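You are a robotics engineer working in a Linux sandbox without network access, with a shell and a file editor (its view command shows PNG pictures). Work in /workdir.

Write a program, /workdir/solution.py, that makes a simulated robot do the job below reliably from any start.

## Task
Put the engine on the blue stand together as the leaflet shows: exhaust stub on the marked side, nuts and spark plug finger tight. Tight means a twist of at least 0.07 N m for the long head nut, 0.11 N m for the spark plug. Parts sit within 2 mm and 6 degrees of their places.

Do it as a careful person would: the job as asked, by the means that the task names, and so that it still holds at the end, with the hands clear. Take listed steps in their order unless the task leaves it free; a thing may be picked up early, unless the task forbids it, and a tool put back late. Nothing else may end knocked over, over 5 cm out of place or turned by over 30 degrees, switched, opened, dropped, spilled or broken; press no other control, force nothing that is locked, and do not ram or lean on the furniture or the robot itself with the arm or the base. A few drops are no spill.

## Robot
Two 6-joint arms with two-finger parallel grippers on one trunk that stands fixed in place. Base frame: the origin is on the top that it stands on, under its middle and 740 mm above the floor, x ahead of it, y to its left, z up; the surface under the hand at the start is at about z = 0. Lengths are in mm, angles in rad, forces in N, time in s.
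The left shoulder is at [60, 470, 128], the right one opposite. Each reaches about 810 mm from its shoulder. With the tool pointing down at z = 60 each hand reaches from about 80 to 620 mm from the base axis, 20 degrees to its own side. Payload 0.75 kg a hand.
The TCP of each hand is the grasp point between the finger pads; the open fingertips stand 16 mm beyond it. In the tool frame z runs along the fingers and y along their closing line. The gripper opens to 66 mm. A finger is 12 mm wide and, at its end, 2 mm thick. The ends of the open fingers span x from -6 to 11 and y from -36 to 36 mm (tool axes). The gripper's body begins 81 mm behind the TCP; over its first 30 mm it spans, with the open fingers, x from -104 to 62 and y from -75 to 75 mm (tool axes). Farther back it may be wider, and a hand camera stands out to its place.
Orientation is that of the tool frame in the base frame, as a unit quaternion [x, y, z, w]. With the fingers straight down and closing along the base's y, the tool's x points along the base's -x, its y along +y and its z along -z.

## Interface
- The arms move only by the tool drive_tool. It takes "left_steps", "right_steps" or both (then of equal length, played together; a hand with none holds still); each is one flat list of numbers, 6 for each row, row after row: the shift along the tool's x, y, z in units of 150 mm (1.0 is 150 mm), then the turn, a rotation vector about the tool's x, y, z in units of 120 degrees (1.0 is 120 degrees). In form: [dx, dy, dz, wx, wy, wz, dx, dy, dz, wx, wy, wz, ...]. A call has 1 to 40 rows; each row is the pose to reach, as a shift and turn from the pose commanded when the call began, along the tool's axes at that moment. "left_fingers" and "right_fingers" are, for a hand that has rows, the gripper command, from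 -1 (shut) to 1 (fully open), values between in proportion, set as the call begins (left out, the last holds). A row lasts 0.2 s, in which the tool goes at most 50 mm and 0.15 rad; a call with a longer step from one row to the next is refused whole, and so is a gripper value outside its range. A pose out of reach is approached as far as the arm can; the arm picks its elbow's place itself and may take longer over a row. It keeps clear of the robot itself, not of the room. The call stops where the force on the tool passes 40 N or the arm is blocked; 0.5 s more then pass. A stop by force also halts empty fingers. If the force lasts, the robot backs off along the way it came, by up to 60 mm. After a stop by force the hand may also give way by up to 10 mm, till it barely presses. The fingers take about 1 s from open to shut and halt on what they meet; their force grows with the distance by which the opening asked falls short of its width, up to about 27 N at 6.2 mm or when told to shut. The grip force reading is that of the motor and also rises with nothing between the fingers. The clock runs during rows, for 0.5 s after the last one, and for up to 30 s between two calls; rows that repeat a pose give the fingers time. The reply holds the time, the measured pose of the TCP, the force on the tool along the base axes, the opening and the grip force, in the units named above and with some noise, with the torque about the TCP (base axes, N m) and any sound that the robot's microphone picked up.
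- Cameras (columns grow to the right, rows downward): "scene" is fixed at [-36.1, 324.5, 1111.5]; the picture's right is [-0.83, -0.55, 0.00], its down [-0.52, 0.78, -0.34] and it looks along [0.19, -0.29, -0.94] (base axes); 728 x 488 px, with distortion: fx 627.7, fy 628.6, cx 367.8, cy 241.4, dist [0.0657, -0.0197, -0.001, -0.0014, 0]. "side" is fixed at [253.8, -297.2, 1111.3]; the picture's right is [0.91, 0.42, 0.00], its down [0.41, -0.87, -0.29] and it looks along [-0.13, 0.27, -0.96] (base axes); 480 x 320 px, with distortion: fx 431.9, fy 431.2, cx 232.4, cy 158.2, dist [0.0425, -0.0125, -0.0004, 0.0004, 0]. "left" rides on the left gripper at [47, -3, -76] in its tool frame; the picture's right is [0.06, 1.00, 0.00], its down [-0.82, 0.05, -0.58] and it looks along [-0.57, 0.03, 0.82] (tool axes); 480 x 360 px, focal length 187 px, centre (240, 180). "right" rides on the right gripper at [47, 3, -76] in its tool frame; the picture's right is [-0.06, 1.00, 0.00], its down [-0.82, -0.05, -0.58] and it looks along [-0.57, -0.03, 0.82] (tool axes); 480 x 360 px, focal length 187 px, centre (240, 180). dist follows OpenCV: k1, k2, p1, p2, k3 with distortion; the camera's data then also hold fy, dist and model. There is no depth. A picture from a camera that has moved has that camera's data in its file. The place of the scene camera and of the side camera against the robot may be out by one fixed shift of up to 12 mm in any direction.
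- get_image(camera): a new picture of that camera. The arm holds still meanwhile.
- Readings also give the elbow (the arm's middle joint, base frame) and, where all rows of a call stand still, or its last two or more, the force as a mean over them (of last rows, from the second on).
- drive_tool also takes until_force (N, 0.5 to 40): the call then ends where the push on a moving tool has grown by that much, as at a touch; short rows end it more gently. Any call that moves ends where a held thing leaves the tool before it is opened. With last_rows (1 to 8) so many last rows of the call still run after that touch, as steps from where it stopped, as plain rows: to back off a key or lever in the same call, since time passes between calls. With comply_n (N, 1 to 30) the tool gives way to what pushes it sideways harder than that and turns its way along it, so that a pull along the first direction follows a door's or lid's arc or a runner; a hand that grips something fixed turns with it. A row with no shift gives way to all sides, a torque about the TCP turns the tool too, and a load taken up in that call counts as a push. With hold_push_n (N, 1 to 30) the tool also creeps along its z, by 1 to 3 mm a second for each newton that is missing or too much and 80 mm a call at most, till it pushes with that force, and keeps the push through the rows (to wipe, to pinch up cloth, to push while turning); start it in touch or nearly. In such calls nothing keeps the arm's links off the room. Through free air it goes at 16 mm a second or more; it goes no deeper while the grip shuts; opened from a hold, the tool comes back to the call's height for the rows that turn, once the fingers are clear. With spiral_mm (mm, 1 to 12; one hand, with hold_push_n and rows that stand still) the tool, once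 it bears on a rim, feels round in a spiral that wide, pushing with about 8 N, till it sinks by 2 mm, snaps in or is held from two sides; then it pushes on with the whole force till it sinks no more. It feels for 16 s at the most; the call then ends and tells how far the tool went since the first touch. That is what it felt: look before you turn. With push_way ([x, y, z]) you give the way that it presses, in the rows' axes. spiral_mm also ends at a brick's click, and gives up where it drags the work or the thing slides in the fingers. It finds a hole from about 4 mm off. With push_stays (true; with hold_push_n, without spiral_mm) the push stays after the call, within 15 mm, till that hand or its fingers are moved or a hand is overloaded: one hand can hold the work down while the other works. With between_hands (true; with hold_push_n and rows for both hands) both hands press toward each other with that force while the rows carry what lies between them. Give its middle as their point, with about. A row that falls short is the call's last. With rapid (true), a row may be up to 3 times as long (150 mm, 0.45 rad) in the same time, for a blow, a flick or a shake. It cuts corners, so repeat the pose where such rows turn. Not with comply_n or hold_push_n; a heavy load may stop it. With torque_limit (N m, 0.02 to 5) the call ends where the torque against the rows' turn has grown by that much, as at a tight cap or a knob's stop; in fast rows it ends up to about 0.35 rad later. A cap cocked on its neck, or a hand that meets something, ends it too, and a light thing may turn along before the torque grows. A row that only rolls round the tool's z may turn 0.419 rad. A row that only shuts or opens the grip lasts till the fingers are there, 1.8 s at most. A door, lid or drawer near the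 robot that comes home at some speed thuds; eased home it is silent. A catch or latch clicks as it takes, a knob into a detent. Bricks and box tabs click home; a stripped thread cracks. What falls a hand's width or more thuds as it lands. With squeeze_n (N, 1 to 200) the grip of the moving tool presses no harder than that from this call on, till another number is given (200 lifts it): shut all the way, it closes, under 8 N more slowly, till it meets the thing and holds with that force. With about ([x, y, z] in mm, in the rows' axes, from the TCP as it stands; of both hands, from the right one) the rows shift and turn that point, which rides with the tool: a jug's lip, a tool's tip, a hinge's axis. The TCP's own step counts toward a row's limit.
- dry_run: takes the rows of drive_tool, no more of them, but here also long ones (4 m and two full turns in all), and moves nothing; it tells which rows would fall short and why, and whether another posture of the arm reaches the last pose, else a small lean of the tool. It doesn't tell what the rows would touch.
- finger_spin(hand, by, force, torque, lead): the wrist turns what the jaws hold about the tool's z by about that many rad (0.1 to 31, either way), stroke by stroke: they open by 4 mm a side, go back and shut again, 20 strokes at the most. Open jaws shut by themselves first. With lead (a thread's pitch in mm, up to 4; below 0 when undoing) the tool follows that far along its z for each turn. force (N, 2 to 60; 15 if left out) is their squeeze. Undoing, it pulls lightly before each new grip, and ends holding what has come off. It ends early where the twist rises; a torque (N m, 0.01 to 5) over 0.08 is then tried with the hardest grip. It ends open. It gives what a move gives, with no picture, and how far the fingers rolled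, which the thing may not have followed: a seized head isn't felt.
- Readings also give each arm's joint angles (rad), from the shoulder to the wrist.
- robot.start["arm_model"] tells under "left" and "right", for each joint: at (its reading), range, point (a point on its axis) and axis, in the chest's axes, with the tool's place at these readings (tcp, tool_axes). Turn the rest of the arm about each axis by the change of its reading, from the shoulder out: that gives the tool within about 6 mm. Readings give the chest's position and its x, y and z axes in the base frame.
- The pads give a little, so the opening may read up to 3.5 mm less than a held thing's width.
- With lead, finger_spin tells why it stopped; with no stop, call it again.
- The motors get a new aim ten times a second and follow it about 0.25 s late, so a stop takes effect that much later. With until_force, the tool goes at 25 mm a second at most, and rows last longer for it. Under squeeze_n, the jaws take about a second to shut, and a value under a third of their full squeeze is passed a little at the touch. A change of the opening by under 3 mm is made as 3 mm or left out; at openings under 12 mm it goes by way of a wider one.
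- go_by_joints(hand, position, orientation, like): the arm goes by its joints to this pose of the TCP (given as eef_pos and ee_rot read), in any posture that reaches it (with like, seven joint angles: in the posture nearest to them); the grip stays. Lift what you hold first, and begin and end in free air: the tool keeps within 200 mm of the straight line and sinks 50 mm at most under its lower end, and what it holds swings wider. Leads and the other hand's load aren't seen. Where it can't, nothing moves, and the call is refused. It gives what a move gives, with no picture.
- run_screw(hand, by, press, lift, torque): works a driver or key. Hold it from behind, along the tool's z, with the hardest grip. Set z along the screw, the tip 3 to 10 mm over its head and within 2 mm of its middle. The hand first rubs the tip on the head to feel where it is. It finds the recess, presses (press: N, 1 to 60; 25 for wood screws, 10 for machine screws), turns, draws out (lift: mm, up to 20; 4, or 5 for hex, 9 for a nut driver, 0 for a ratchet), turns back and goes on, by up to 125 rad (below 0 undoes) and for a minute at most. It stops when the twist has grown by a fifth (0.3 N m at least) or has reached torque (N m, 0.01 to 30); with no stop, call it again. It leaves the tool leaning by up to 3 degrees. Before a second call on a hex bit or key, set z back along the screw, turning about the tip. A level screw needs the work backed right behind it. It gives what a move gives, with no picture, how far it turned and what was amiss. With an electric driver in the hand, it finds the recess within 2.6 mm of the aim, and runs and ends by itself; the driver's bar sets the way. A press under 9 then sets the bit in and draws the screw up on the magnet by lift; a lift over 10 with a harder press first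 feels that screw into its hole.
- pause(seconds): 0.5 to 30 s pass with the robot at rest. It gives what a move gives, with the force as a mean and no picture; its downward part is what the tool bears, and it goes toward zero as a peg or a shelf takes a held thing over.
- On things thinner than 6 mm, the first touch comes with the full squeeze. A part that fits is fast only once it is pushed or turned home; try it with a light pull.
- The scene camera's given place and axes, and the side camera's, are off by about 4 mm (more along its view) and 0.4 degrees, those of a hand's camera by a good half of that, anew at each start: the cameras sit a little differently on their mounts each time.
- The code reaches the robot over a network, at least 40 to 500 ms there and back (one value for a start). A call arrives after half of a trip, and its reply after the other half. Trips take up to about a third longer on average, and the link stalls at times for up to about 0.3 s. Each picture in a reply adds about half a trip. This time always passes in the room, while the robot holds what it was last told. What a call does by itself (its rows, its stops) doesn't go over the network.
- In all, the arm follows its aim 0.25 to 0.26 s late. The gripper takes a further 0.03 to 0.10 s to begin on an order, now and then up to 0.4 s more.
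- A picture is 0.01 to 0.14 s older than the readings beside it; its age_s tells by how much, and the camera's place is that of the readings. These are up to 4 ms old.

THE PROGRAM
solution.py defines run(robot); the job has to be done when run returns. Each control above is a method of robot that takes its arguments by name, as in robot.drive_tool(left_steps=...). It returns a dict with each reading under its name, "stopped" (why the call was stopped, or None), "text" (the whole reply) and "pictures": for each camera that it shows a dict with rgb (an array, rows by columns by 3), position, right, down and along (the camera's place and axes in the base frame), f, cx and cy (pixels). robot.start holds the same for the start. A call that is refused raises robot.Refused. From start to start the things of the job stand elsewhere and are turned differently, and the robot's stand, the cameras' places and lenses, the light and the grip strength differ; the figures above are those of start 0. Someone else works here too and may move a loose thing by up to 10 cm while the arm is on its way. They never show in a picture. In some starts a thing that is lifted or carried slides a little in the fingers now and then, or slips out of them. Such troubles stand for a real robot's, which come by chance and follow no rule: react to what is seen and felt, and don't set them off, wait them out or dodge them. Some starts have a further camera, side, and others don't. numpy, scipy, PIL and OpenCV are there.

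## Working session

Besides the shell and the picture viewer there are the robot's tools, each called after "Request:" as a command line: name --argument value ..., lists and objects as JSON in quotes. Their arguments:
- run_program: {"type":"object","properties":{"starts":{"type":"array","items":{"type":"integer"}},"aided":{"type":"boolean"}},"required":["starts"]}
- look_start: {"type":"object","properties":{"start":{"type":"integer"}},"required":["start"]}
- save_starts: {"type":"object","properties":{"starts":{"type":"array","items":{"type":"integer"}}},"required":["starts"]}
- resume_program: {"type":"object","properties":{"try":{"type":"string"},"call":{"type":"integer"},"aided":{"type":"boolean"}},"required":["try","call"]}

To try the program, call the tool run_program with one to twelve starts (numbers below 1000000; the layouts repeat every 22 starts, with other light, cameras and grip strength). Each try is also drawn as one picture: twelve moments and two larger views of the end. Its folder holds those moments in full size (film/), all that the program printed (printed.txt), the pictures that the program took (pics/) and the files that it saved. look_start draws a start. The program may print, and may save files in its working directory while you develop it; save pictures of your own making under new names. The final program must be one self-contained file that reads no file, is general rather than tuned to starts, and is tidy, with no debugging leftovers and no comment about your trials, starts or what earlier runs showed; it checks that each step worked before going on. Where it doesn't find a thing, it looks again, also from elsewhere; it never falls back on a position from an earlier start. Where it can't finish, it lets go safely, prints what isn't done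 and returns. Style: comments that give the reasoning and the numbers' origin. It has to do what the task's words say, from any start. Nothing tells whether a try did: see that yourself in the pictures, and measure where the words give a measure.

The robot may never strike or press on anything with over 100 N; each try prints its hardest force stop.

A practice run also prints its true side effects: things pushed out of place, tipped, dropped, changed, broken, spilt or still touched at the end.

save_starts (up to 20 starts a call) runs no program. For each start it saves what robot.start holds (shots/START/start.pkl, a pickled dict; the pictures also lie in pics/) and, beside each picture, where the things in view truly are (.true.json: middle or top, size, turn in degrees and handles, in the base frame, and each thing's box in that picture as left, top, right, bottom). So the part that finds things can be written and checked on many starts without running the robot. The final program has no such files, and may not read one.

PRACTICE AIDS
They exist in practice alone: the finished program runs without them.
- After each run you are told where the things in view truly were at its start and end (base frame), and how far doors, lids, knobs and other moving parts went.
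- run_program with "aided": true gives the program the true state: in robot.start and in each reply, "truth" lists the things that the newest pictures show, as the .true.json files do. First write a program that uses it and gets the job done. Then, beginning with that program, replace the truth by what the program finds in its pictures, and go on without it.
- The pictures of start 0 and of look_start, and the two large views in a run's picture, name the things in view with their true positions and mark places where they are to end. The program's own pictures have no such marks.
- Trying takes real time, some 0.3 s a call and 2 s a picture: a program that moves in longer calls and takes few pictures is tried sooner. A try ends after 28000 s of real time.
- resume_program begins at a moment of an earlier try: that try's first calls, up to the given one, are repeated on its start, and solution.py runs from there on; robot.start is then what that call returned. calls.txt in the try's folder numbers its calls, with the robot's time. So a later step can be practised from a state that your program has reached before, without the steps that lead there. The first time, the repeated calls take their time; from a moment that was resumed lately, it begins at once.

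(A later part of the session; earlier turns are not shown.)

```bash
cd /workdir; ls; ls src dev marks 2>/dev/null; wc -l src/*.py
```

```text
dev
pics
runs
shots
solution.py
src
start0
v
dev:
a1.py
a2.py
a3.py
a4.py
base0.py
build.py
cam.py
dbg.py
e1.py
e2.py
e3.py
e4.py
engT.pkl
f1.py
f2.py
fing.pkl
hooks.py
kin.py
l2.py
lay.py
m1.py
m2.py
m3.py
m4.py
m5.py
m6.py
m7.py
measure.py
mont.py
obs.pkl
off.py
plans.py
prof.py
q1.py
rect.py
s1.py
s2.py
s3.py
sag.py
sag2.py
show.py
sv.py
t1.py
t2.py
x1.py
x2.py
x3.py
x4.py
x5.py
x6.py
x7.py
x8.py
x9.py

src:
10_geom.py
20_shape.py
25_parts.py
30_view.py
40_arm.py
50_world.py
60_hand.py
70_grips.py
75_scout.py
80_fit.py
85_screw.py
90_job.py
   77 src/10_geom.py
  110 src/20_shape.py
  215 src/25_parts.py
  206 src/30_view.py
  149 src/40_arm.py
  205 src/50_world.py
   97 src/60_hand.py
  128 src/70_grips.py
  108 src/75_scout.py
  159 src/80_fit.py
  149 src/85_screw.py
   86 src/90_job.py
 1689 total
```

```bash
cd /workdir; cat src/10_geom.py src/20_shape.py src/25_parts.py
```

```text
import collections
import dataclasses
import functools
import itertools
import math
import numpy as np
import cv2
from scipy.spatial import ConvexHull
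from scipy.spatial.transform import Rotation

# ------------------------------------------------------------------ poses
# A pose is a 4 x 4 matrix; lengths are in mm, angles in degrees unless a
# name or a comment says rad.


def pose(p=(0, 0, 0), R=None):
    T = np.eye(4)
    T[:3, 3] = p
    if R is not None:
        T[:3, :3] = R
    return T


def shift(x=0., y=0., z=0.):
    return pose((x, y, z))


def turn(axis, degrees):
    c, s = math.cos(math.radians(degrees)), math.sin(math.radians(degrees))
    i, j = {'x': (1, 2), 'y': (2, 0), 'z': (0, 1)}[axis]
    T = np.eye(4)
    T[i, i], T[i, j], T[j, i], T[j, j] = c, -s, s, c
    return T


def inv(T):
    return pose(-T[:3, :3].T @ T[:3, 3], T[:3, :3].T)


def apply(T, points):
    return np.asarray(points, float) @ T[:3, :3].T + T[:3, 3]


def twist(v):
    """The pose of a shift v[:3] and a rotation vector v[3:] (rad)."""
    return pose(v[:3], cv2.Rodrigues(np.array(v[3:], float))[0])


def untwist(T):
    return np.r_[T[:3, 3], Rotation.from_matrix(T[:3, :3]).as_rotvec()]


def gap(A, B):
    """Distance and angle between two poses."""
    v = untwist(inv(A) @ B)
    return np.linalg.norm(v[:3]), math.degrees(np.linalg.norm(v[3:]))


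def heading(T):
    return math.degrees(math.atan2(T[1, 0] - T[0, 1], T[0, 0] + T[1, 1]))


def lean(T):
    return math.degrees(math.acos(min(1., T[2, 2])))


def upright(x, y, z=0., yaw=0.):
    return shift(x, y, z) @ turn('z', yaw)


def wrap(angle, period=360.):
    return (angle + period / 2) % period - period / 2


def spread(mm, degrees):
    """Standard deviations of a twist, from one or three numbers each."""
    return np.r_[np.broadcast_to(mm, 3), np.radians(np.broadcast_to(degrees, 3))].astype(float)


# ------------------------------------------------------------------ shapes

class Shape:
    """A thing as its visible edges, a few convex solids, and points on their skin.

    An edge point has a place, a direction and a sign: +1 where the picture is
    brighter to the left of the direction (seen from above), -1 where darker,
    0 where that depends on the light. The side of an upright rod is given by
    the rod's axis and a signed radius, since it moves with the viewpoint.
    """

    def __init__(self, pitch=2.5):
        self.pitch = pitch
        self.edges = np.zeros((0, 9))
        self.solids = []
        self.skin = np.zeros((0, 3))

    def _add(self, P, D, radius=0., sign=0, weight=1.):
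        D = np.broadcast_to(D, P.shape)
        rest = np.tile([radius, sign, weight], (len(P), 1))
        self.edges = np.vstack([self.edges, np.c_[P, D / np.linalg.norm(D, axis=1)[:, None], rest]])

    def _steps(self, length, least=2):
        n = max(least, int(round(length / self.pitch)))
        return (np.arange(n) + .5) / n

    def line(self, a, b, **kind):
        a, b = np.array(a, float), np.array(b, float)
        self._add(a + np.outer(self._steps(np.linalg.norm(b - a)), b - a), b - a, **kind)

    def circle(self, x, y, z, r, start=0, end=360, **kind):
        span = math.radians(end - start)
        a = math.radians(start) + span * self._steps(span * r, int(span * 2.6))
        self._add(np.c_[x + r * np.cos(a), y + r * np.sin(a), z + 0 * a],
                  np.c_[-np.sin(a), np.cos(a), 0 * a], **kind)

    def outline(self, hx, hy, r, z, x=0., y=0., **kind):
        """A level rectangle of half sizes hx, hy with corners of radius r."""
        for k, (sx, sy) in enumerate(((1, 1), (-1, 1), (-1, -1), (1, -1))):
            if r > 0:
                self.circle(x + sx * (hx - r), y + sy * (hy - r), z, r, 90 * k, 90 * k + 90, **kind)
        for s in (1, -1):
            self.line((x + s * hx, y - s * (hy - r), z), (x + s * hx, y + s * (hy - r), z), **kind)
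            self.line((x + s * (hx - r), y + s * hy, z), (x - s * (hx - r), y + s * hy, z), **kind)

    def rod(self, x, y, r, z0, z1, solid=True, **kind):
        for s in (1, -1):
            self.line((x, y, z0), (x, y, z1), radius=s * r, **kind)
        if solid:
            self.block(r, r, r, z0, z1, x, y)

    def block(self, hx, hy, r, z0, z1, x=0., y=0., place=np.eye(4)):
        """A solid with the plan of outline(), as planes n.p + d <= 0."""
        a = np.radians(np.arange(0, 360, 22.5 if r else 90))
        nx, ny = np.cos(a), np.sin(a)
        reach = abs(nx) * (hx - r) + abs(ny) * (hy - r) + r * .985 + nx * x + ny * y
        planes = np.vstack([np.c_[nx, ny, 0 * a, -reach], [0, 0, 1, -z1], [0, 0, -1, z0]])
        self.solids.append(planes @ inv(place))
        corners = [(x + sx * (hx - r) + r * c, y + sy * (hy - r) + r * s)
                   for sx, sy in ((1, 1), (-1, 1), (-1, -1), (1, -1)) for c, s in ((sx, 0), (0, sy))]
        posts = [np.linspace((*c, z0), (*c, z1), 2 + int((z1 - z0) / 15)) for c in set(corners)]
        self.skin = np.vstack([self.skin, apply(place, np.vstack(posts))])

    def hull(self, corners):
        """A convex solid from its corners."""
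        corners = np.array(corners, float)
        hull = ConvexHull(corners)
        self.solids.append(np.unique(hull.equations.round(4), axis=0))
        seams = {tuple(sorted(face[[k, k - 1]])) for face in hull.simplices for k in range(3)}
        points = [np.linspace(corners[i], corners[j], 2 + int(math.dist(corners[i], corners[j]) / 15)) for i, j in seams]
        self.skin = np.vstack([self.skin, np.unique(np.vstack(points).round(1), axis=0)])

    def join(self, other, T=np.eye(4)):
        e = other.edges.copy()
        e[:, :3], e[:, 3:6] = apply(T, e[:, :3]), e[:, 3:6] @ T[:3, :3].T
        self.edges = np.vstack([self.edges, e])
        self.solids += other.placed(T)
        self.skin = np.vstack([self.skin, apply(T, other.skin)])
        return self

    def placed(self, T):
        back = inv(T)
        return [planes @ back for planes in self.solids]


def hidden(points, solids, margin=.3):
    """Which points (camera frame) lie behind one of the solids, each shrunk by margin."""
    out = np.zeros(len(points), bool)
    for planes in solids:
        rate, at_eye = points @ planes[:, :3].T, planes[:, 3] + margin
        cross = -at_eye / np.where(abs(rate) < 1e-9, 1e-9, rate)
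        enter = np.where(rate <= -1e-9, cross, 0).max(1)
        leave = np.where(rate > -1e-9, cross, 1).min(1)
        out |= enter < np.minimum(leave, 1)
    return out


def stacked(solids):
    """Solids as one array, filled up with copies of their first planes."""
    most = max(map(len, solids))
    return np.array([np.vstack([p, np.repeat(p[:1], most - len(p), 0)]) for p in solids], np.float32)


def distance(points, solids):
    """From the nearest point to the nearest of the stacked solids; never overrated, below 0 inside."""
    if not len(points) or not len(solids):
        return math.inf
    return float((solids @ np.c_[points, np.ones(len(points))].T.astype(np.float32)).max(1).min())


# ------------------------------------------------------------------ the parts
# All sizes were measured by fitting these outlines to close pictures of the parts.
# Every loose part has its origin in the middle of its underside.

STUDS = [(24, 24), (-24, -24), (-24, 24), (24, -24)]
DOWEL_STUDS = [(-24, 24), (24, -24)]      # the two with a counterbore (leaflet, step 2)
DECK = 119.                               # height of the crankcase's deck above the bench
STUD_TOP = 102.8                          # above the deck, like all heights on the engine
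CYLINDER_HEIGHT, HEAD_HEIGHT = 78., 22.
SPIGOT = 11.                              # the cylinder's collar below its flange sinks into the crankcase
STUB = shift(0, 0, 25) @ turn('x', 90)    # the exhaust stub's axis (z) in the cylinder


def crankcase_shape():
    """Origin in the middle of the deck; x points away from the marked side, y to the flywheel."""
    s = Shape(2.5)
    s.outline(36, 34, 8.2, 0)
    s.block(36, 34, 8.2, -40, 0)
    s.circle(0, 0, 0, 23.5, sign=-1)
    for x, y in STUDS:
        s.rod(x, y, 3.2, 1, 84.2)
        s.rod(x, y, 3.45, 84.2, STUD_TOP - 2, weight=2)
        s.circle(x, y, 84.2, 3.45)
        s.circle(x, y, STUD_TOP, 2.2)
        s.block(2.2, 2.2, 2.2, 84, STUD_TOP, x, y)
    for x, y in DOWEL_STUDS:
        s.circle(x, y, 0, 6.55, sign=-1)
    s.rod(0, 0, 20, 14.8, 50.5)
    s.circle(0, 0, 52.7, 18)
    s.circle(0, 0, 14.8, 20)
    s.block(18, 18, 18, 15, 52.7)
    s.outline(85, 75, 0, 5 - DECK, x=25, weight=.4)
    s.block(50, 50, 50, -36, 52, place=shift(0, 0, -60) @ turn('x', 90))
    s.block(45, 45, 45, -70, -40, place=shift(0, 0, -60) @ turn('x', 90))
    s.block(45, 44, 8, -DECK, -35, x=58)
    return s


def gasket_shape(bore, hole):
    s = Shape(2)
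    s.outline(32, 32, 7.7, .5)
    s.circle(0, 0, .5, bore)
    for x, y in STUDS:
        s.circle(x, y, .5, hole)
    return s


def cylinder_shape():
    s = Shape(2)
    top = CYLINDER_HEIGHT
    s.outline(35, 46, 14.5, top)
    s.circle(0, 0, top, 20, sign=-1)
    for x, y in STUDS:
        s.circle(x, y, top, 4.35, sign=-1, weight=2)
    # The fins repeat every 7 mm and would match at the wrong level, so only the flange is drawn below.
    s.block(35, 46, 14.5, 33, top)
    s.outline(33, 33, 8, SPIGOT, weight=.5)
    s.block(33, 33, 8, SPIGOT, SPIGOT + 6)
    s.block(28, 28, 8, SPIGOT, 33)
    s.block(23, 23, 23, 0, SPIGOT)
    s.block(9.5, 9.5, 9.5, 28, 56, place=STUB)
    return s


def head_shape():
    s = Shape(2)
    top = HEAD_HEIGHT
    for x, y, hole, boss in [(0, 0, 6.95, 12.6)] + [(x, y, 3.95, 8.55) for x, y in STUDS]:
        s.circle(x, y, top, hole, sign=-1, weight=2)
        s.circle(x, y, top, boss, sign=1, weight=2)
        s.block(boss, boss, boss, 8, top, x, y)
    for k in range(-4, 5):
        half = 35.4 if abs(k) == 4 else 44.8
        s.outline(1.03, half, 0, top - .7, x=8.3 * k, sign=1, weight=.4)
        s.block(1.03, half, 0, 8, top - .7, x=8.3 * k)
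    s.outline(35, 46, 14.4, 8.25, weight=.5)
    s.block(35, 46, 14.4, 0, 8.25)
    return s


def add_hexagon(s, flats, z0, z1):
    """A hexagonal prism with two of its flats facing x."""
    a = np.radians(30 + 60 * np.arange(7))
    corners = np.c_[np.cos(a), np.sin(a)] * flats / math.sqrt(3)
    for p, q in zip(corners[:-1], corners[1:]):
        s.line((*p, z1), (*q, z1))
        s.line((*p, z0), (*q, z0))
        s.line((*p, z0), (*p, z1))
    s.hull([(*p, z) for p in corners[:6] for z in (z0, z1)])


def nut_shape():
    s = Shape(1.2)
    add_hexagon(s, 11, 0, 19.5)
    s.circle(0, 0, 19.5, 3.4, sign=-1, weight=2)
    return s


def dowel_shape():
    s = Shape(1.2)
    s.rod(0, 0, 4.7, 0, 15)
    s.circle(0, 0, 0, 4.7)
    s.circle(0, 0, 15, 4.7)
    s.circle(0, 0, 15, 3.5, sign=-1)
    return s


def washer_shape():
    s = Shape(1.2)
    s.circle(0, 0, 2, 7.05)
    s.circle(0, 0, 2, 3.7)
    s.block(7, 7, 7, .3, 2)
    return s


def plug_shape():
    s = Shape(1.5)
    s.circle(0, 0, 2.6, 7)
    s.rod(0, 0, 7, 2.6, 11)
    s.block(9.3, 9.3, 9.3, 12.4, 20.7)
    add_hexagon(s, 20.6, 20.7, 31.3)
    s.circle(0, 0, 31.3, 8.7)
    s.block(6.5, 6.5, 6.5, 31.3, 36)
    s.rod(0, 0, 6.1, 36, 46)
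    s.rod(0, 0, 5.5, 46, 59.5)
    s.circle(0, 0, 62.3, 2.4)
    s.rod(0, 0, 2.4, 62.3, 66)
    s.block(2.4, 2.4, 2.4, 66, 72.4)
    s.circle(0, 0, 72.4, 2, weight=2)
    return s


def board_shape():
    """The bare parts board with its washer posts and the plug's socket."""
    s = Shape(3)
    s.outline(102, 80, 0, 12, sign=1)
    s.block(102, 80, 0, 0, 12)
    for x in (-75, -25, 25, 75):
        s.rod(x, -5, 5.5, 12, 21)
    s.rod(60, -55, 13.9, 12, 28.4)
    s.circle(60, -55, 12, 13.9)
    s.circle(60, -55, 28.4, 13.9)
    return s


def rest_shape():
    s = Shape(4)
    s.outline(100, 42, 0, 12, sign=1, weight=.7)
    s.block(100, 42, 0, 0, 12)
    for x, y in itertools.product((-52, 52), (-28, 28)):
        s.block(20, 3, 0, 12, 20.7, x, y)
    return s


def leaflet_shape():
    """A tent of card that faces its own -y."""
    s = Shape(8)
    face = [(-210, -96.5, 0), (210, -96.5, 0), (210, 0, 265), (-210, 0, 265)]
    for k, weight in enumerate((2, 1, .3, 1)):
        s.line(face[k], face[(k + 1) % 4], sign=1, weight=weight)
    s.hull(face + [(-210, 96.5, 0), (210, 96.5, 0)])
    return s


@functools.lru_cache(maxsize=None)
def gripper_shape(width):
    """In the tool frame. The fingers' edges were fitted to the hand cameras' pictures at many widths."""
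    s = Shape(2.5)
    for side in (1, -1):
        def at(points):
            return [(x, side * (y + width / 2), z) for x, y, z in points]
        s.line(*at([(8.9, -.1, 16.1), (.3, -.1, 16)]), sign=-side)
        s.line(*at([(-1.5, 0, 14.4), (-22.6, 5.9, -43.6)]), sign=-side)
        s.line(*at([(8.7, 2.3, 16), (16.2, 18.2, -21)]), sign=side)
        waist = [(-14.4, 3.7, -21), (15.5, 3.7, -21), (16, 17.8, -21), (-14.4, 17.8, -21)]
        s.hull(at([(9.2, 0, 15.8), (-.9, 0, 15.8), (8.4, 1.9, 15.8), (-.9, 1.9, 15.8)] + waist))
        s.hull(at(waist + [(x, y, z) for x, z in ((27, -45), (-24, -50), (22, -81), (-22, -81)) for y in (6.5, 24)]))
    s.block(24, 75, 0, -112, -81)                     # rail
    s.block(32, 32, 0, -230, -112)                    # motor and wrist
    s.hull([(x, y, z) for x, z in ((-24, -115), (-24, -150), (-105, -100), (-105, -125), (-75, -150)) for y in (-23, 23)])  # bracket
    return s


def camera_shape():
    """The hand camera's housing; apart from the gripper, since it mustn't hide its own view."""
    s = Shape()
    s.hull([(x, y, z) for x, z in ((40, -76), (62, -72), (62, -105), (24, -105), (24, -90)) for y in (-14, 14)])
    return s


@functools.lru_cache(maxsize=None)
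def robot_shape():
    """The mast and the arms' feet, in the base frame."""
    s = Shape()
    s.block(48, 48, 48, 0, 60)
    s.block(24, 24, 24, 60, 560)
    for y in (470, -470):
        s.block(105, 105, 70, 0, 25, 60, y)
        s.block(55, 55, 40, 25, 175, 60, y)
    return s


SHAPES = {'crankcase': crankcase_shape(), 'board': board_shape(), 'rest': rest_shape(), 'leaflet': leaflet_shape(),
          'dowel': dowel_shape(), 'base gasket': gasket_shape(24.1, 5.45), 'cylinder': cylinder_shape(),
          'head gasket': gasket_shape(20.5, 4.2), 'head': head_shape(), 'washer': washer_shape(),
          'nut': nut_shape(), 'plug': plug_shape()}

# Where the small parts wait on the board and the gaskets on their rest.
ON_BOARD = ([('dowel', upright(x, -55, 12)) for x in (-75, -25)]
            + [('washer', upright(x, -5, 21.2)) for x in (-75, -25, 25, 75)]
            + [('nut', upright(x, 45, 12)) for x in (-75, -25, 25, 75)]
            + [('plug', upright(60, -55, 16))])
ON_REST = [('base gasket', upright(-52, 0, 21)), ('head gasket', upright(52, 0, 21))]
```

```bash
cd /workdir; cat src/30_view.py src/40_arm.py
```

```text
# ------------------------------------------------------------------ pictures

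class View:
    """One picture, and the fitting of shapes to its edges."""

    def __init__(self, picture):
        self.rgb = picture['rgb']
        self.focal = np.array([picture['f'], picture.get('fy', picture['f'])], float)
        self.centre = np.array([picture['cx'], picture['cy']], float) - .5
        self.dist = np.array(picture.get('dist', np.zeros(5)), float)
        axes = np.array([picture[k] for k in ('right', 'down', 'along')], float).T
        self.place = pose(picture['position'], Rotation.from_matrix(axes).as_matrix())
        # Dividing by the picture's mean level makes the edge thresholds hold in any light.
        self.image = cv2.GaussianBlur(self.rgb.astype(np.float32), (0, 0), .6)
        self.image *= 100 / max(30., float(np.mean(self.image)))
        self.size = np.array(self.rgb.shape[1::-1])
        self._slopes = None

    def project(self, points):
        xy = points[:, :2] / np.maximum(points[:, 2:], 1.)
        if self.dist.any():
            k1, k2, p1, p2, k3 = self.dist
            x, y = xy.T
            r2 = np.minimum(x * x + y * y, 1.5)
            k = 1 + r2 * (k1 + r2 * (k2 + r2 * k3))
            xy = np.c_[x * k + 2 * p1 * x * y + p2 * (r2 + 2 * x * x),
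                       y * k + p1 * (r2 + 2 * y * y) + 2 * p2 * x * y]
        return xy * self.focal + self.centre

    def sample(self, uv):
        uv = uv.astype(np.float32)
        return cv2.remap(self.image, uv[..., 0], uv[..., 1], cv2.INTER_LINEAR, borderMode=cv2.BORDER_REPLICATE)

    def sight(self, shape, T, covers=(), border=3):
        """The edge points of a shape at T (camera frame) that should show."""
        e = shape.edges
        P = e[:, :3].copy()
        rods = e[:, 6] != 0
        to_eye = inv(T)[:2, 3] - P[rods, :2]
        far = np.linalg.norm(to_eye, axis=1, keepdims=True)
        r = e[rods, 6:7]
        cos = np.minimum(abs(r) / far, 1.)
        P[rods, :2] += (abs(r) * cos * to_eye + r * np.sqrt(1 - cos ** 2) * to_eye[:, ::-1] * [-1, 1]) / far
        X = apply(T, P)
        uv = self.project(X)
        along = self.project(X + .05 * e[:, 3:6] @ T[:3, :3].T) - uv
        # An edge that runs toward the camera has no direction in the picture.
        length = np.linalg.norm(along, axis=1)
        true_length = length * X[:, 2] / (.05 * self.focal[0])
        keep = (X[:, 2] > 15) & (uv > border).all(1) & (uv < self.size - 1 - border).all(1) & (true_length > .15)
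        # Covers are taken a little too large, but what lies right on one still shows.
        nearer = X[keep] * (1 - 2 / X[keep, 2:])
        keep[keep] = ~hidden(X[keep], shape.placed(T)) & ~hidden(nearer, covers, -.7)
        normal = np.c_[along[keep, 1], -along[keep, 0]] / length[keep, None]
        return P[keep], uv[keep], normal, e[keep, 7], e[keep, 8] * np.minimum(1., true_length[keep])

    def _strength(self, uv, normal, sign, offsets):
        """How sharply the colour changes across each edge, at offsets along its normal."""
        line = uv[:, None] + normal[:, None] * np.r_[offsets[0] - .5, offsets, offsets[-1] + .5][None, :, None]
        side = (normal[:, ::-1] * [-1, 1])[:, None]
        profile = (self.sample(line - side) + self.sample(line) + self.sample(line + side)) / 3
        step = profile[:, 2:] - profile[:, :-2]
        grey = step.mean(2)
        colour = np.linalg.norm(step - grey[..., None], axis=2)
        grey = np.where(grey * sign[:, None] < 0, 0, grey)
        return np.sqrt(grey ** 2 + 2 * colour ** 2)

    def match(self, uv, normal, sign, reach):
        """Offset of the likeliest edge from each point, and how much it is worth (0 to 1)."""
        offsets = np.arange(-math.ceil(2 * reach) - 1, math.ceil(2 * reach) + 2) / 2
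        g = self._strength(uv, normal, sign, offsets)
        mid = g[:, 1:-1]
        peak = (mid >= g[:, :-2]) & (mid > g[:, 2:])
        merit = peak * mid / (mid + 12) * np.exp(-(offsets[1:-1] / reach) ** 2)
        k, i = merit.argmax(1) + 1, np.arange(len(g))
        a, b, c = g[i, k - 1], g[i, k], g[i, k + 1]
        offset = offsets[k] + .25 * np.clip((a - c) / np.minimum(a - 2 * b + c, -1e-6), -1, 1)
        return offset, peak[i, k - 1] * b ** 2 / (b ** 2 + 25)

    def refine(self, shape, T, prior, root, covers=(), reaches=(3, 3, 2, 2, 1.5, 1.5)):
        """Fit T to the edges, held near prior.

        root @ untwist(inv(prior) @ T) is the departure in standard deviations.
        Gives the pose, the share of edge points that were found, and the
        information matrix of a twist in the shape's frame.
        """
        share, info = 0., root.T @ root
        for reach in reaches:
            P, uv, normal, sign, weight = self.sight(shape, T, covers)
            if len(P) < 8:
                return T, 0., info
            offset, worth = self.match(uv, normal, sign, reach)
            J = np.stack([((self.project(apply(T @ twist(d), P)) - uv) * normal).sum(1) / 1e-4
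                          for d in np.eye(6) * 1e-4], 1)
            away, step = root @ untwist(inv(prior) @ T), np.zeros(6)
            for _ in range(4):
                miss = offset - J @ step
                # 1 px for each point: neighbours err alike, so they don't average down fully.
                w = weight * worth / (1 + (miss / (.3 * reach)) ** 2) ** 2
                info = J.T @ (w[:, None] * J) + root.T @ root
                step = np.linalg.solve(info, J.T @ (w * offset) - root.T @ away)
            T = T @ twist(step)
            share = float((weight * worth * np.exp(-(miss / .8) ** 2)).sum() / weight.sum())
        return T, share, info

    def slopes(self):
        """For 16 directions, a map (0 to 1) of edges that get brighter that way."""
        if self._slopes is None:
            gx, gy = (cv2.Sobel(self.image, cv2.CV_32F, *d, scale=.125) for d in ((1, 0), (0, 1)))
            mx, my = gx.mean(2), gy.mean(2)
            cx, cy = gx - mx[..., None], gy - my[..., None]
            total = mx ** 2 + my ** 2 + 2 * (cx ** 2 + cy ** 2).sum(2) + 1e-6
            maps = []
            for a in np.arange(16) * math.pi / 8:
                c, s = math.cos(a), math.sin(a)
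                part = np.maximum(mx * c + my * s, 0) ** 2 + 2 * ((cx * c + cy * s) ** 2).sum(2)
                maps.append((part / total) ** 3 * part / (part + 40))
            maps += [np.maximum(maps[k], maps[k + 8]) for k in range(8)]
            # Taking off the local mean keeps busy places from matching everything.
            self._slopes = [cv2.GaussianBlur(m, (0, 0), .8) - .7 * cv2.GaussianBlur(m, (0, 0), 5) for m in maps]
        return self._slopes

    def search(self, shape, T, reach, covers=(), most=350):
        """Slide the shape's outline up to reach px over the picture: best score and slide."""
        P, uv, normal, sign, weight = self.sight(shape, T, covers, border=-reach // 2)
        if len(P) < 8:
            return -1., np.zeros(2)
        pick = np.linspace(0, len(P) - 1, min(most, len(P))).astype(int)
        angle = np.round(np.arctan2(normal[:, 1], normal[:, 0]) * 8 / math.pi).astype(int)
        layer = np.where(sign == 0, 16 + angle % 8, (angle + 8 * (sign < 0)) % 16)
        maps, n = self.slopes(), 2 * reach + 1
        total = np.zeros((n, n), np.float32)
        for i in pick:
            u, v = np.round(uv[i]).astype(int) - reach
            patch = maps[layer[i]][max(v, 0):max(v + n, 0), max(u, 0):max(u + n, 0)]
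            total[max(-v, 0):max(-v, 0) + patch.shape[0], max(-u, 0):max(-u, 0) + patch.shape[1]] += weight[i] * patch
        v, u = np.unravel_index(total.argmax(), total.shape)
        return float(total[v, u] / weight[pick].sum()), np.array([u - reach, v - reach])

    def find(self, shape, prior, cov, covers):
        """As refine(), but first searching as far as cov lets the shape stray in the picture."""
        root = np.linalg.cholesky(np.linalg.inv(cov)).T
        P, uv = self.sight(shape, prior, covers, border=-30)[:2]
        if len(P) < 8:
            return prior, 0., root.T @ root
        ways = np.linalg.inv(root)
        moves = np.stack([self.project(apply(prior @ twist(way * 1e-3), P)) - uv for way in ways.T], 2) / 1e-3
        stray = math.sqrt((moves ** 2).sum() / len(P) / 2)
        starts = [prior]
        if stray > 1.2:
            # search() covers slides; the three strongest other changes of the outline are tried in steps of 2 px.
            slide = np.linalg.pinv(moves.mean(0))
            warps = (moves - moves.mean(0)) @ (np.eye(6) - slide @ moves.mean(0))
            _, sizes, axes = np.linalg.svd(warps.reshape(-1, 6) / math.sqrt(len(P)), full_matrices=False)
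            counts = np.minimum((4, 2, 1), np.round(2.2 * sizes[:3] / 2)).astype(int)
            tries = []
            for amounts in itertools.product(*(np.arange(-n, n + 1) * 2.2 / (n + .5) for n in counts)):
                step = amounts @ axes[:3]
                score, by = self.search(shape, prior @ twist(ways @ step), int(min(60, 3 + 3 * stray)), covers)
                tries.append((score, step + slide @ by))
            for _, step in sorted(tries, key=lambda t: -t[0])[:4]:
                for _ in range(2):
                    step = step + slide @ self.search(shape, prior @ twist(ways @ step), 5, covers)[1]
                starts.append(prior @ twist(ways @ step))
        reaches = (4, 3, 3, 2, 2, 1.5, 1.5) if stray > 1.2 else (3, 2, 2, 1.5, 1.5)
        fits = [self.refine(shape, T, prior, root, covers, reaches) for T in starts]
        # A fit that lies many standard deviations off has to be that much clearer to count.
        fits = [(T, share - .003 * np.sum((root @ untwist(inv(prior) @ T)) ** 2), info) for T, share, info in fits]
        return max(fits, key=lambda fit: fit[1])

    def on_level(self, place, uv, z):
        """Where the ray through a pixel meets the level z, for the camera at place."""
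        ray = place[:3, :3] @ np.r_[(uv - self.centre) / self.focal, 1]
        return place[:3, 3] + ray * (z - place[2, 3]) / min(ray[2], -1e-3)

    def sweep(self, place, shape, z, yaws, area, covers):
        """The likeliest poses, best first, of a shape that stands on the level z within area (x, y ranges)."""
        back, middle = inv(place), shape.edges[:, :3].mean(0)
        sparse = Shape().join(shape)
        sparse.edges = shape.edges[::1 + len(shape.edges) // 260]
        radius = np.linalg.norm(shape.edges[:, :2] - middle[:2], axis=1).mean()

        def slid(T, reach, covers=()):
            score, by = self.search(sparse, back @ T, reach, covers)
            uv = self.project(apply(back @ T, [middle]))[0]
            return score, pose(self.on_level(place, uv + by, z + middle[2]) - self.on_level(place, uv, z + middle[2])) @ T

        tries = []
        for uv in itertools.product(*(range(0, n + 30, 60) for n in self.size)):
            spot = self.on_level(place, np.array(uv), z + middle[2])
            if all(lo - 50 < v < hi + 50 for v, (lo, hi) in zip(spot, area)):
                # Neighbouring turns differ by about 4 px at the outline.
                step = np.clip(math.degrees(4 * apply(back, spot)[2] / self.focal[0] / radius), 3, 15)
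                for yaw in np.arange(*yaws, step):
                    tries.append((*slid(upright(*spot[:2], z, yaw) @ shift(*-middle[:2]), 32), step))
        found = []
        for _, T, step in sorted(tries, key=lambda t: -t[0])[:14]:
            turns = [T @ shift(*middle) @ turn('z', step * k / 4) @ shift(*-middle) for k in range(-2, 3)]
            T = back @ max((slid(t, 6) for t in turns), key=lambda t: t[0])[1]
            # The whole shape counts, so that a scrap of it in view can't pass for a find.
            T, share, _ = self.refine(shape, T, T, np.diag(1 / spread((10, 10, 3), (.3, .3, 5))), covers)
            seen = len(self.sight(shape, T, covers)[0]) / max(1, len(self.sight(shape, T, border=-10000)[0]))
            found.append((share * min(1., .3 + seen), place @ T))
        return sorted(found, key=lambda f: -f[0])


# ------------------------------------------------------------------ the arms
# Link sizes and joint ranges are those of robot.start["arm_model"].

SIDES = {'left': -1, 'right': 1}
DOWN = turn('y', 180)
UPPER_ARM, FOREARM, HAND = math.hypot(60, 300), 300., 200.
ELBOW_BEND = math.degrees(math.atan2(60, 300))
# The robot won't swing an arm past 76.3 degrees toward its mast. The other limits leave room for the
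# lead against friction and keep off the stretched elbow and the straight wrist.
LOWEST = np.array([-60, -95, 22, -170, 10, -173])
HIGHEST = np.array([75.6, 66, 174, 170, 124.5, 173])


def links(side, q):
    """Elbow and tool frames at the joint angles q."""
    s = SIDES[side]
    elbow = shift(60, -470 * s, 128) @ turn('z', s * q[0]) @ turn('y', q[1]) @ shift(60, 0, 300) @ turn('y', q[2] - 90)
    wrist = elbow @ shift(FOREARM) @ turn('x', s * q[3]) @ turn('y', q[4]) @ turn('x', s * q[5])
    return elbow, wrist @ shift(HAND) @ turn('y', 90)


def joints(side, T):
    """The joint angles for a tool pose, elbow up; out of reach they give a stretched elbow."""
    s = SIDES[side]
    w = T[:3, 3] - HAND * T[:3, 2] - (60, -470 * s, 128)
    bend = math.acos(np.clip((w @ w - UPPER_ARM ** 2 - FOREARM ** 2) / (2 * UPPER_ARM * FOREARM), -1, 1))
    rise = math.atan2(math.hypot(w[0], w[1]), w[2]) - math.atan2(FOREARM * math.sin(bend), UPPER_ARM + FOREARM * math.cos(bend))
    swing, rise, bend = np.degrees([math.atan2(w[1], w[0]), rise, bend])
    M = (turn('z', swing) @ turn('y', rise + bend - 90)).T[:3, :3] @ (T @ turn('y', -90))[:3, :3]
    wrist = np.degrees([s * math.atan2(M[1, 0], -M[2, 0]), math.acos(np.clip(M[0, 0], -1, 1)), s * math.atan2(M[0, 1], M[0, 2])])
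    return np.r_[s * swing, rise - ELBOW_BEND, bend + ELBOW_BEND, wrist]


def slack(q):
    """Degrees to the nearest limit."""
    return float(min((q - LOWEST).min(), (HIGHEST - q).min()))


def paced(side, path, mm=34., degrees=5.7):
    """A path of joint angles cut into rows of even length, without its start."""
    path = np.vstack([np.linspace(a, b, 2 + int(abs(b - a).max() / 3), endpoint=False) for a, b in zip(path, path[1:])] + [path[-1]])
    tools = [links(side, q)[1] for q in path]
    rows = np.cumsum([0] + [max(np.divide(gap(a, b), (mm, degrees))) + 1e-9 for a, b in zip(tools, tools[1:])])
    marks = np.linspace(0, rows[-1], 1 + math.ceil(rows[-1]))[1:]
    return np.stack([np.interp(marks, rows, joint) for joint in path.T], 1)


def burden(q):
    """Shoulder and elbow sag and rub in step with the levers of what they carry; 1 at middle reach."""
    upper, fore = np.radians([q[1], q[1] + q[2]])
    reach = 60 * math.cos(upper) + 300 * math.sin(upper) + FOREARM * math.sin(fore)
    return np.array([1, max(.4, (reach + 40) / 370), max(.5, math.sin(fore)), 1, 1, 1])


class Arm:
    """One arm as its motors know it.

    A joint comes to rest at its aim, plus a sag, less its friction in the way
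    that it last moved. Both are learned from each move and added to the aim.
    """

    # How the joints scatter about that from call to call (degrees), from stepping them to and fro.
    SCATTER = np.array([.1, .12, .16, .15, .17, .17])

    def __init__(self, robot, side):
        self.robot, self.side = robot, side
        self.read(robot.start)
        self.sag = np.array([0, .95, .6, 0, 0, 0])
        self.friction = np.array([.3, .5, .42, .12, .1, .25])
        self.doubt = np.tile(np.diag([.2, .1]) ** 2, (6, 1, 1))
        self.way, self.unsure = np.zeros(6), False
        self.aim = self.aim_for(self.q)

    def read(self, reply):
        def get(name):
            return reply[self.side + '_' + name]
        self.reply, self.stopped = reply, reply['stopped']
        tool = pose(get('eef_pos'), Rotation.from_quat(get('ee_rot')).as_matrix())
        self.q, self.width, self.force = joints(self.side, tool), get('grip_width'), np.array(get('contact_force'))
        self.twist = float(tool[:3, 2] @ get('torque'))

    def aim_for(self, q):
        return q - burden(q) * (self.sag - self.friction * self.way)

    def send(self, aims, **options):
        """Drive through the aims, 20 rows a call so that no turn nears half a circle."""
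        aims = np.vstack([paced(self.side, step, 45, 8) for step in zip([self.aim, *aims], aims)])
        for k in range(0, len(aims), 20):
            back = inv(links(self.side, self.aim)[1])
            rows = [untwist(back @ links(self.side, a)[1]) / spread(150, 120) for a in aims[k:k + 20]]
            self.read(self.robot.drive_tool(**{self.side + '_steps': np.ravel(rows).tolist()}, **options))
            self.aim = aims[k:k + 20][-1]
            if self.stopped:
                self.way, self.unsure = np.zeros(6), True
                self.aim = self.aim_for(self.q)
                return False
        return True

    def drive(self, rows, dwell=1, free=True, **options):
        """Follow rows of joint readings; free says that nothing is expected to hold the arm back."""
        start, passed, aims = self.q, self.q, []
        for row in rows:
            # A joint changes its way once it has to go back by more than the readings' grain.
            moves = abs(row - passed) > .05
            self.way = np.where(moves, np.sign(row - passed), self.way)
            passed = np.where(moves, row, passed)
            aims.append(self.aim_for(row))
        done = self.send(np.array(aims + aims[-1:] * dwell), **options)
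        if done and free and self.unsure:
            # A stop has moved the robot's own aim; free again, the joints tell where it lies.
            self.aim, self.unsure = self.aim_for(self.q), False
            self.doubt += np.diag([.15, 0]) ** 2
        elif done and free:
            self.learn(rows[-1], abs(rows[-1] - start).max())
        return done

    def learn(self, goal, travel):
        """A Kalman step for each joint; sag and friction change with the posture."""
        self.doubt += np.diag([.04 ** 2 + min(.15, .005 * travel) ** 2, min(.04, .002 * travel) ** 2])
        # Near the stretched elbow, half a millimetre of reach is a large turn of three joints.
        stretch = np.array([0, .06, .12, 0, .06, 0]) / math.sin(math.radians(goal[2] - ELBOW_BEND) / 2)
        for j, scale in enumerate(burden(goal)):
            h = scale * np.array([1, -self.way[j]])
            gain = self.doubt[j] @ h / (h @ self.doubt[j] @ h + self.SCATTER[j] ** 2 + stretch[j] ** 2)
            step = gain * np.clip(self.q[j] - goal[j], -1, 1)
            self.sag[j] += step[0]
            self.friction[j] = np.clip(self.friction[j] + step[1], 0, 1.2)
            self.doubt[j] -= np.outer(gain, h @ self.doubt[j])

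    def fingers(self, width, relax=False):
        """The command runs from -1 (shut) to 1 (66 mm).

        With relax, the joints drop their lead against friction, which would make them creep when shaken.
        """
        if relax:
            self.way = np.zeros(6)
        self.send([self.aim_for(self.q) if relax else self.aim], **{self.side + '_fingers': float(np.clip(width / 33 - 1, -1, 1))})

    def roll(self, degrees, pace=23., **options):
        """Turn the tool about its own z with the last joint alone, which may go 24 degrees a row."""
        steps = np.linspace(0, degrees, 1 + math.ceil(abs(degrees) / pace))[1:]
        rows = [(0, 0, 0, 0, 0, step / 120) for step in [*steps, degrees]]
        before, sign = self.q[5], SIDES[self.side]
        self.read(self.robot.drive_tool(**{self.side + '_steps': np.ravel(rows).tolist()}, **options))
        self.way[5] = 0 if self.stopped else np.sign(degrees) * sign
        self.aim = np.r_[self.aim[:5], self.q[5] if self.stopped else self.aim[5] + degrees * sign]
        return (self.q[5] - before) * sign
```

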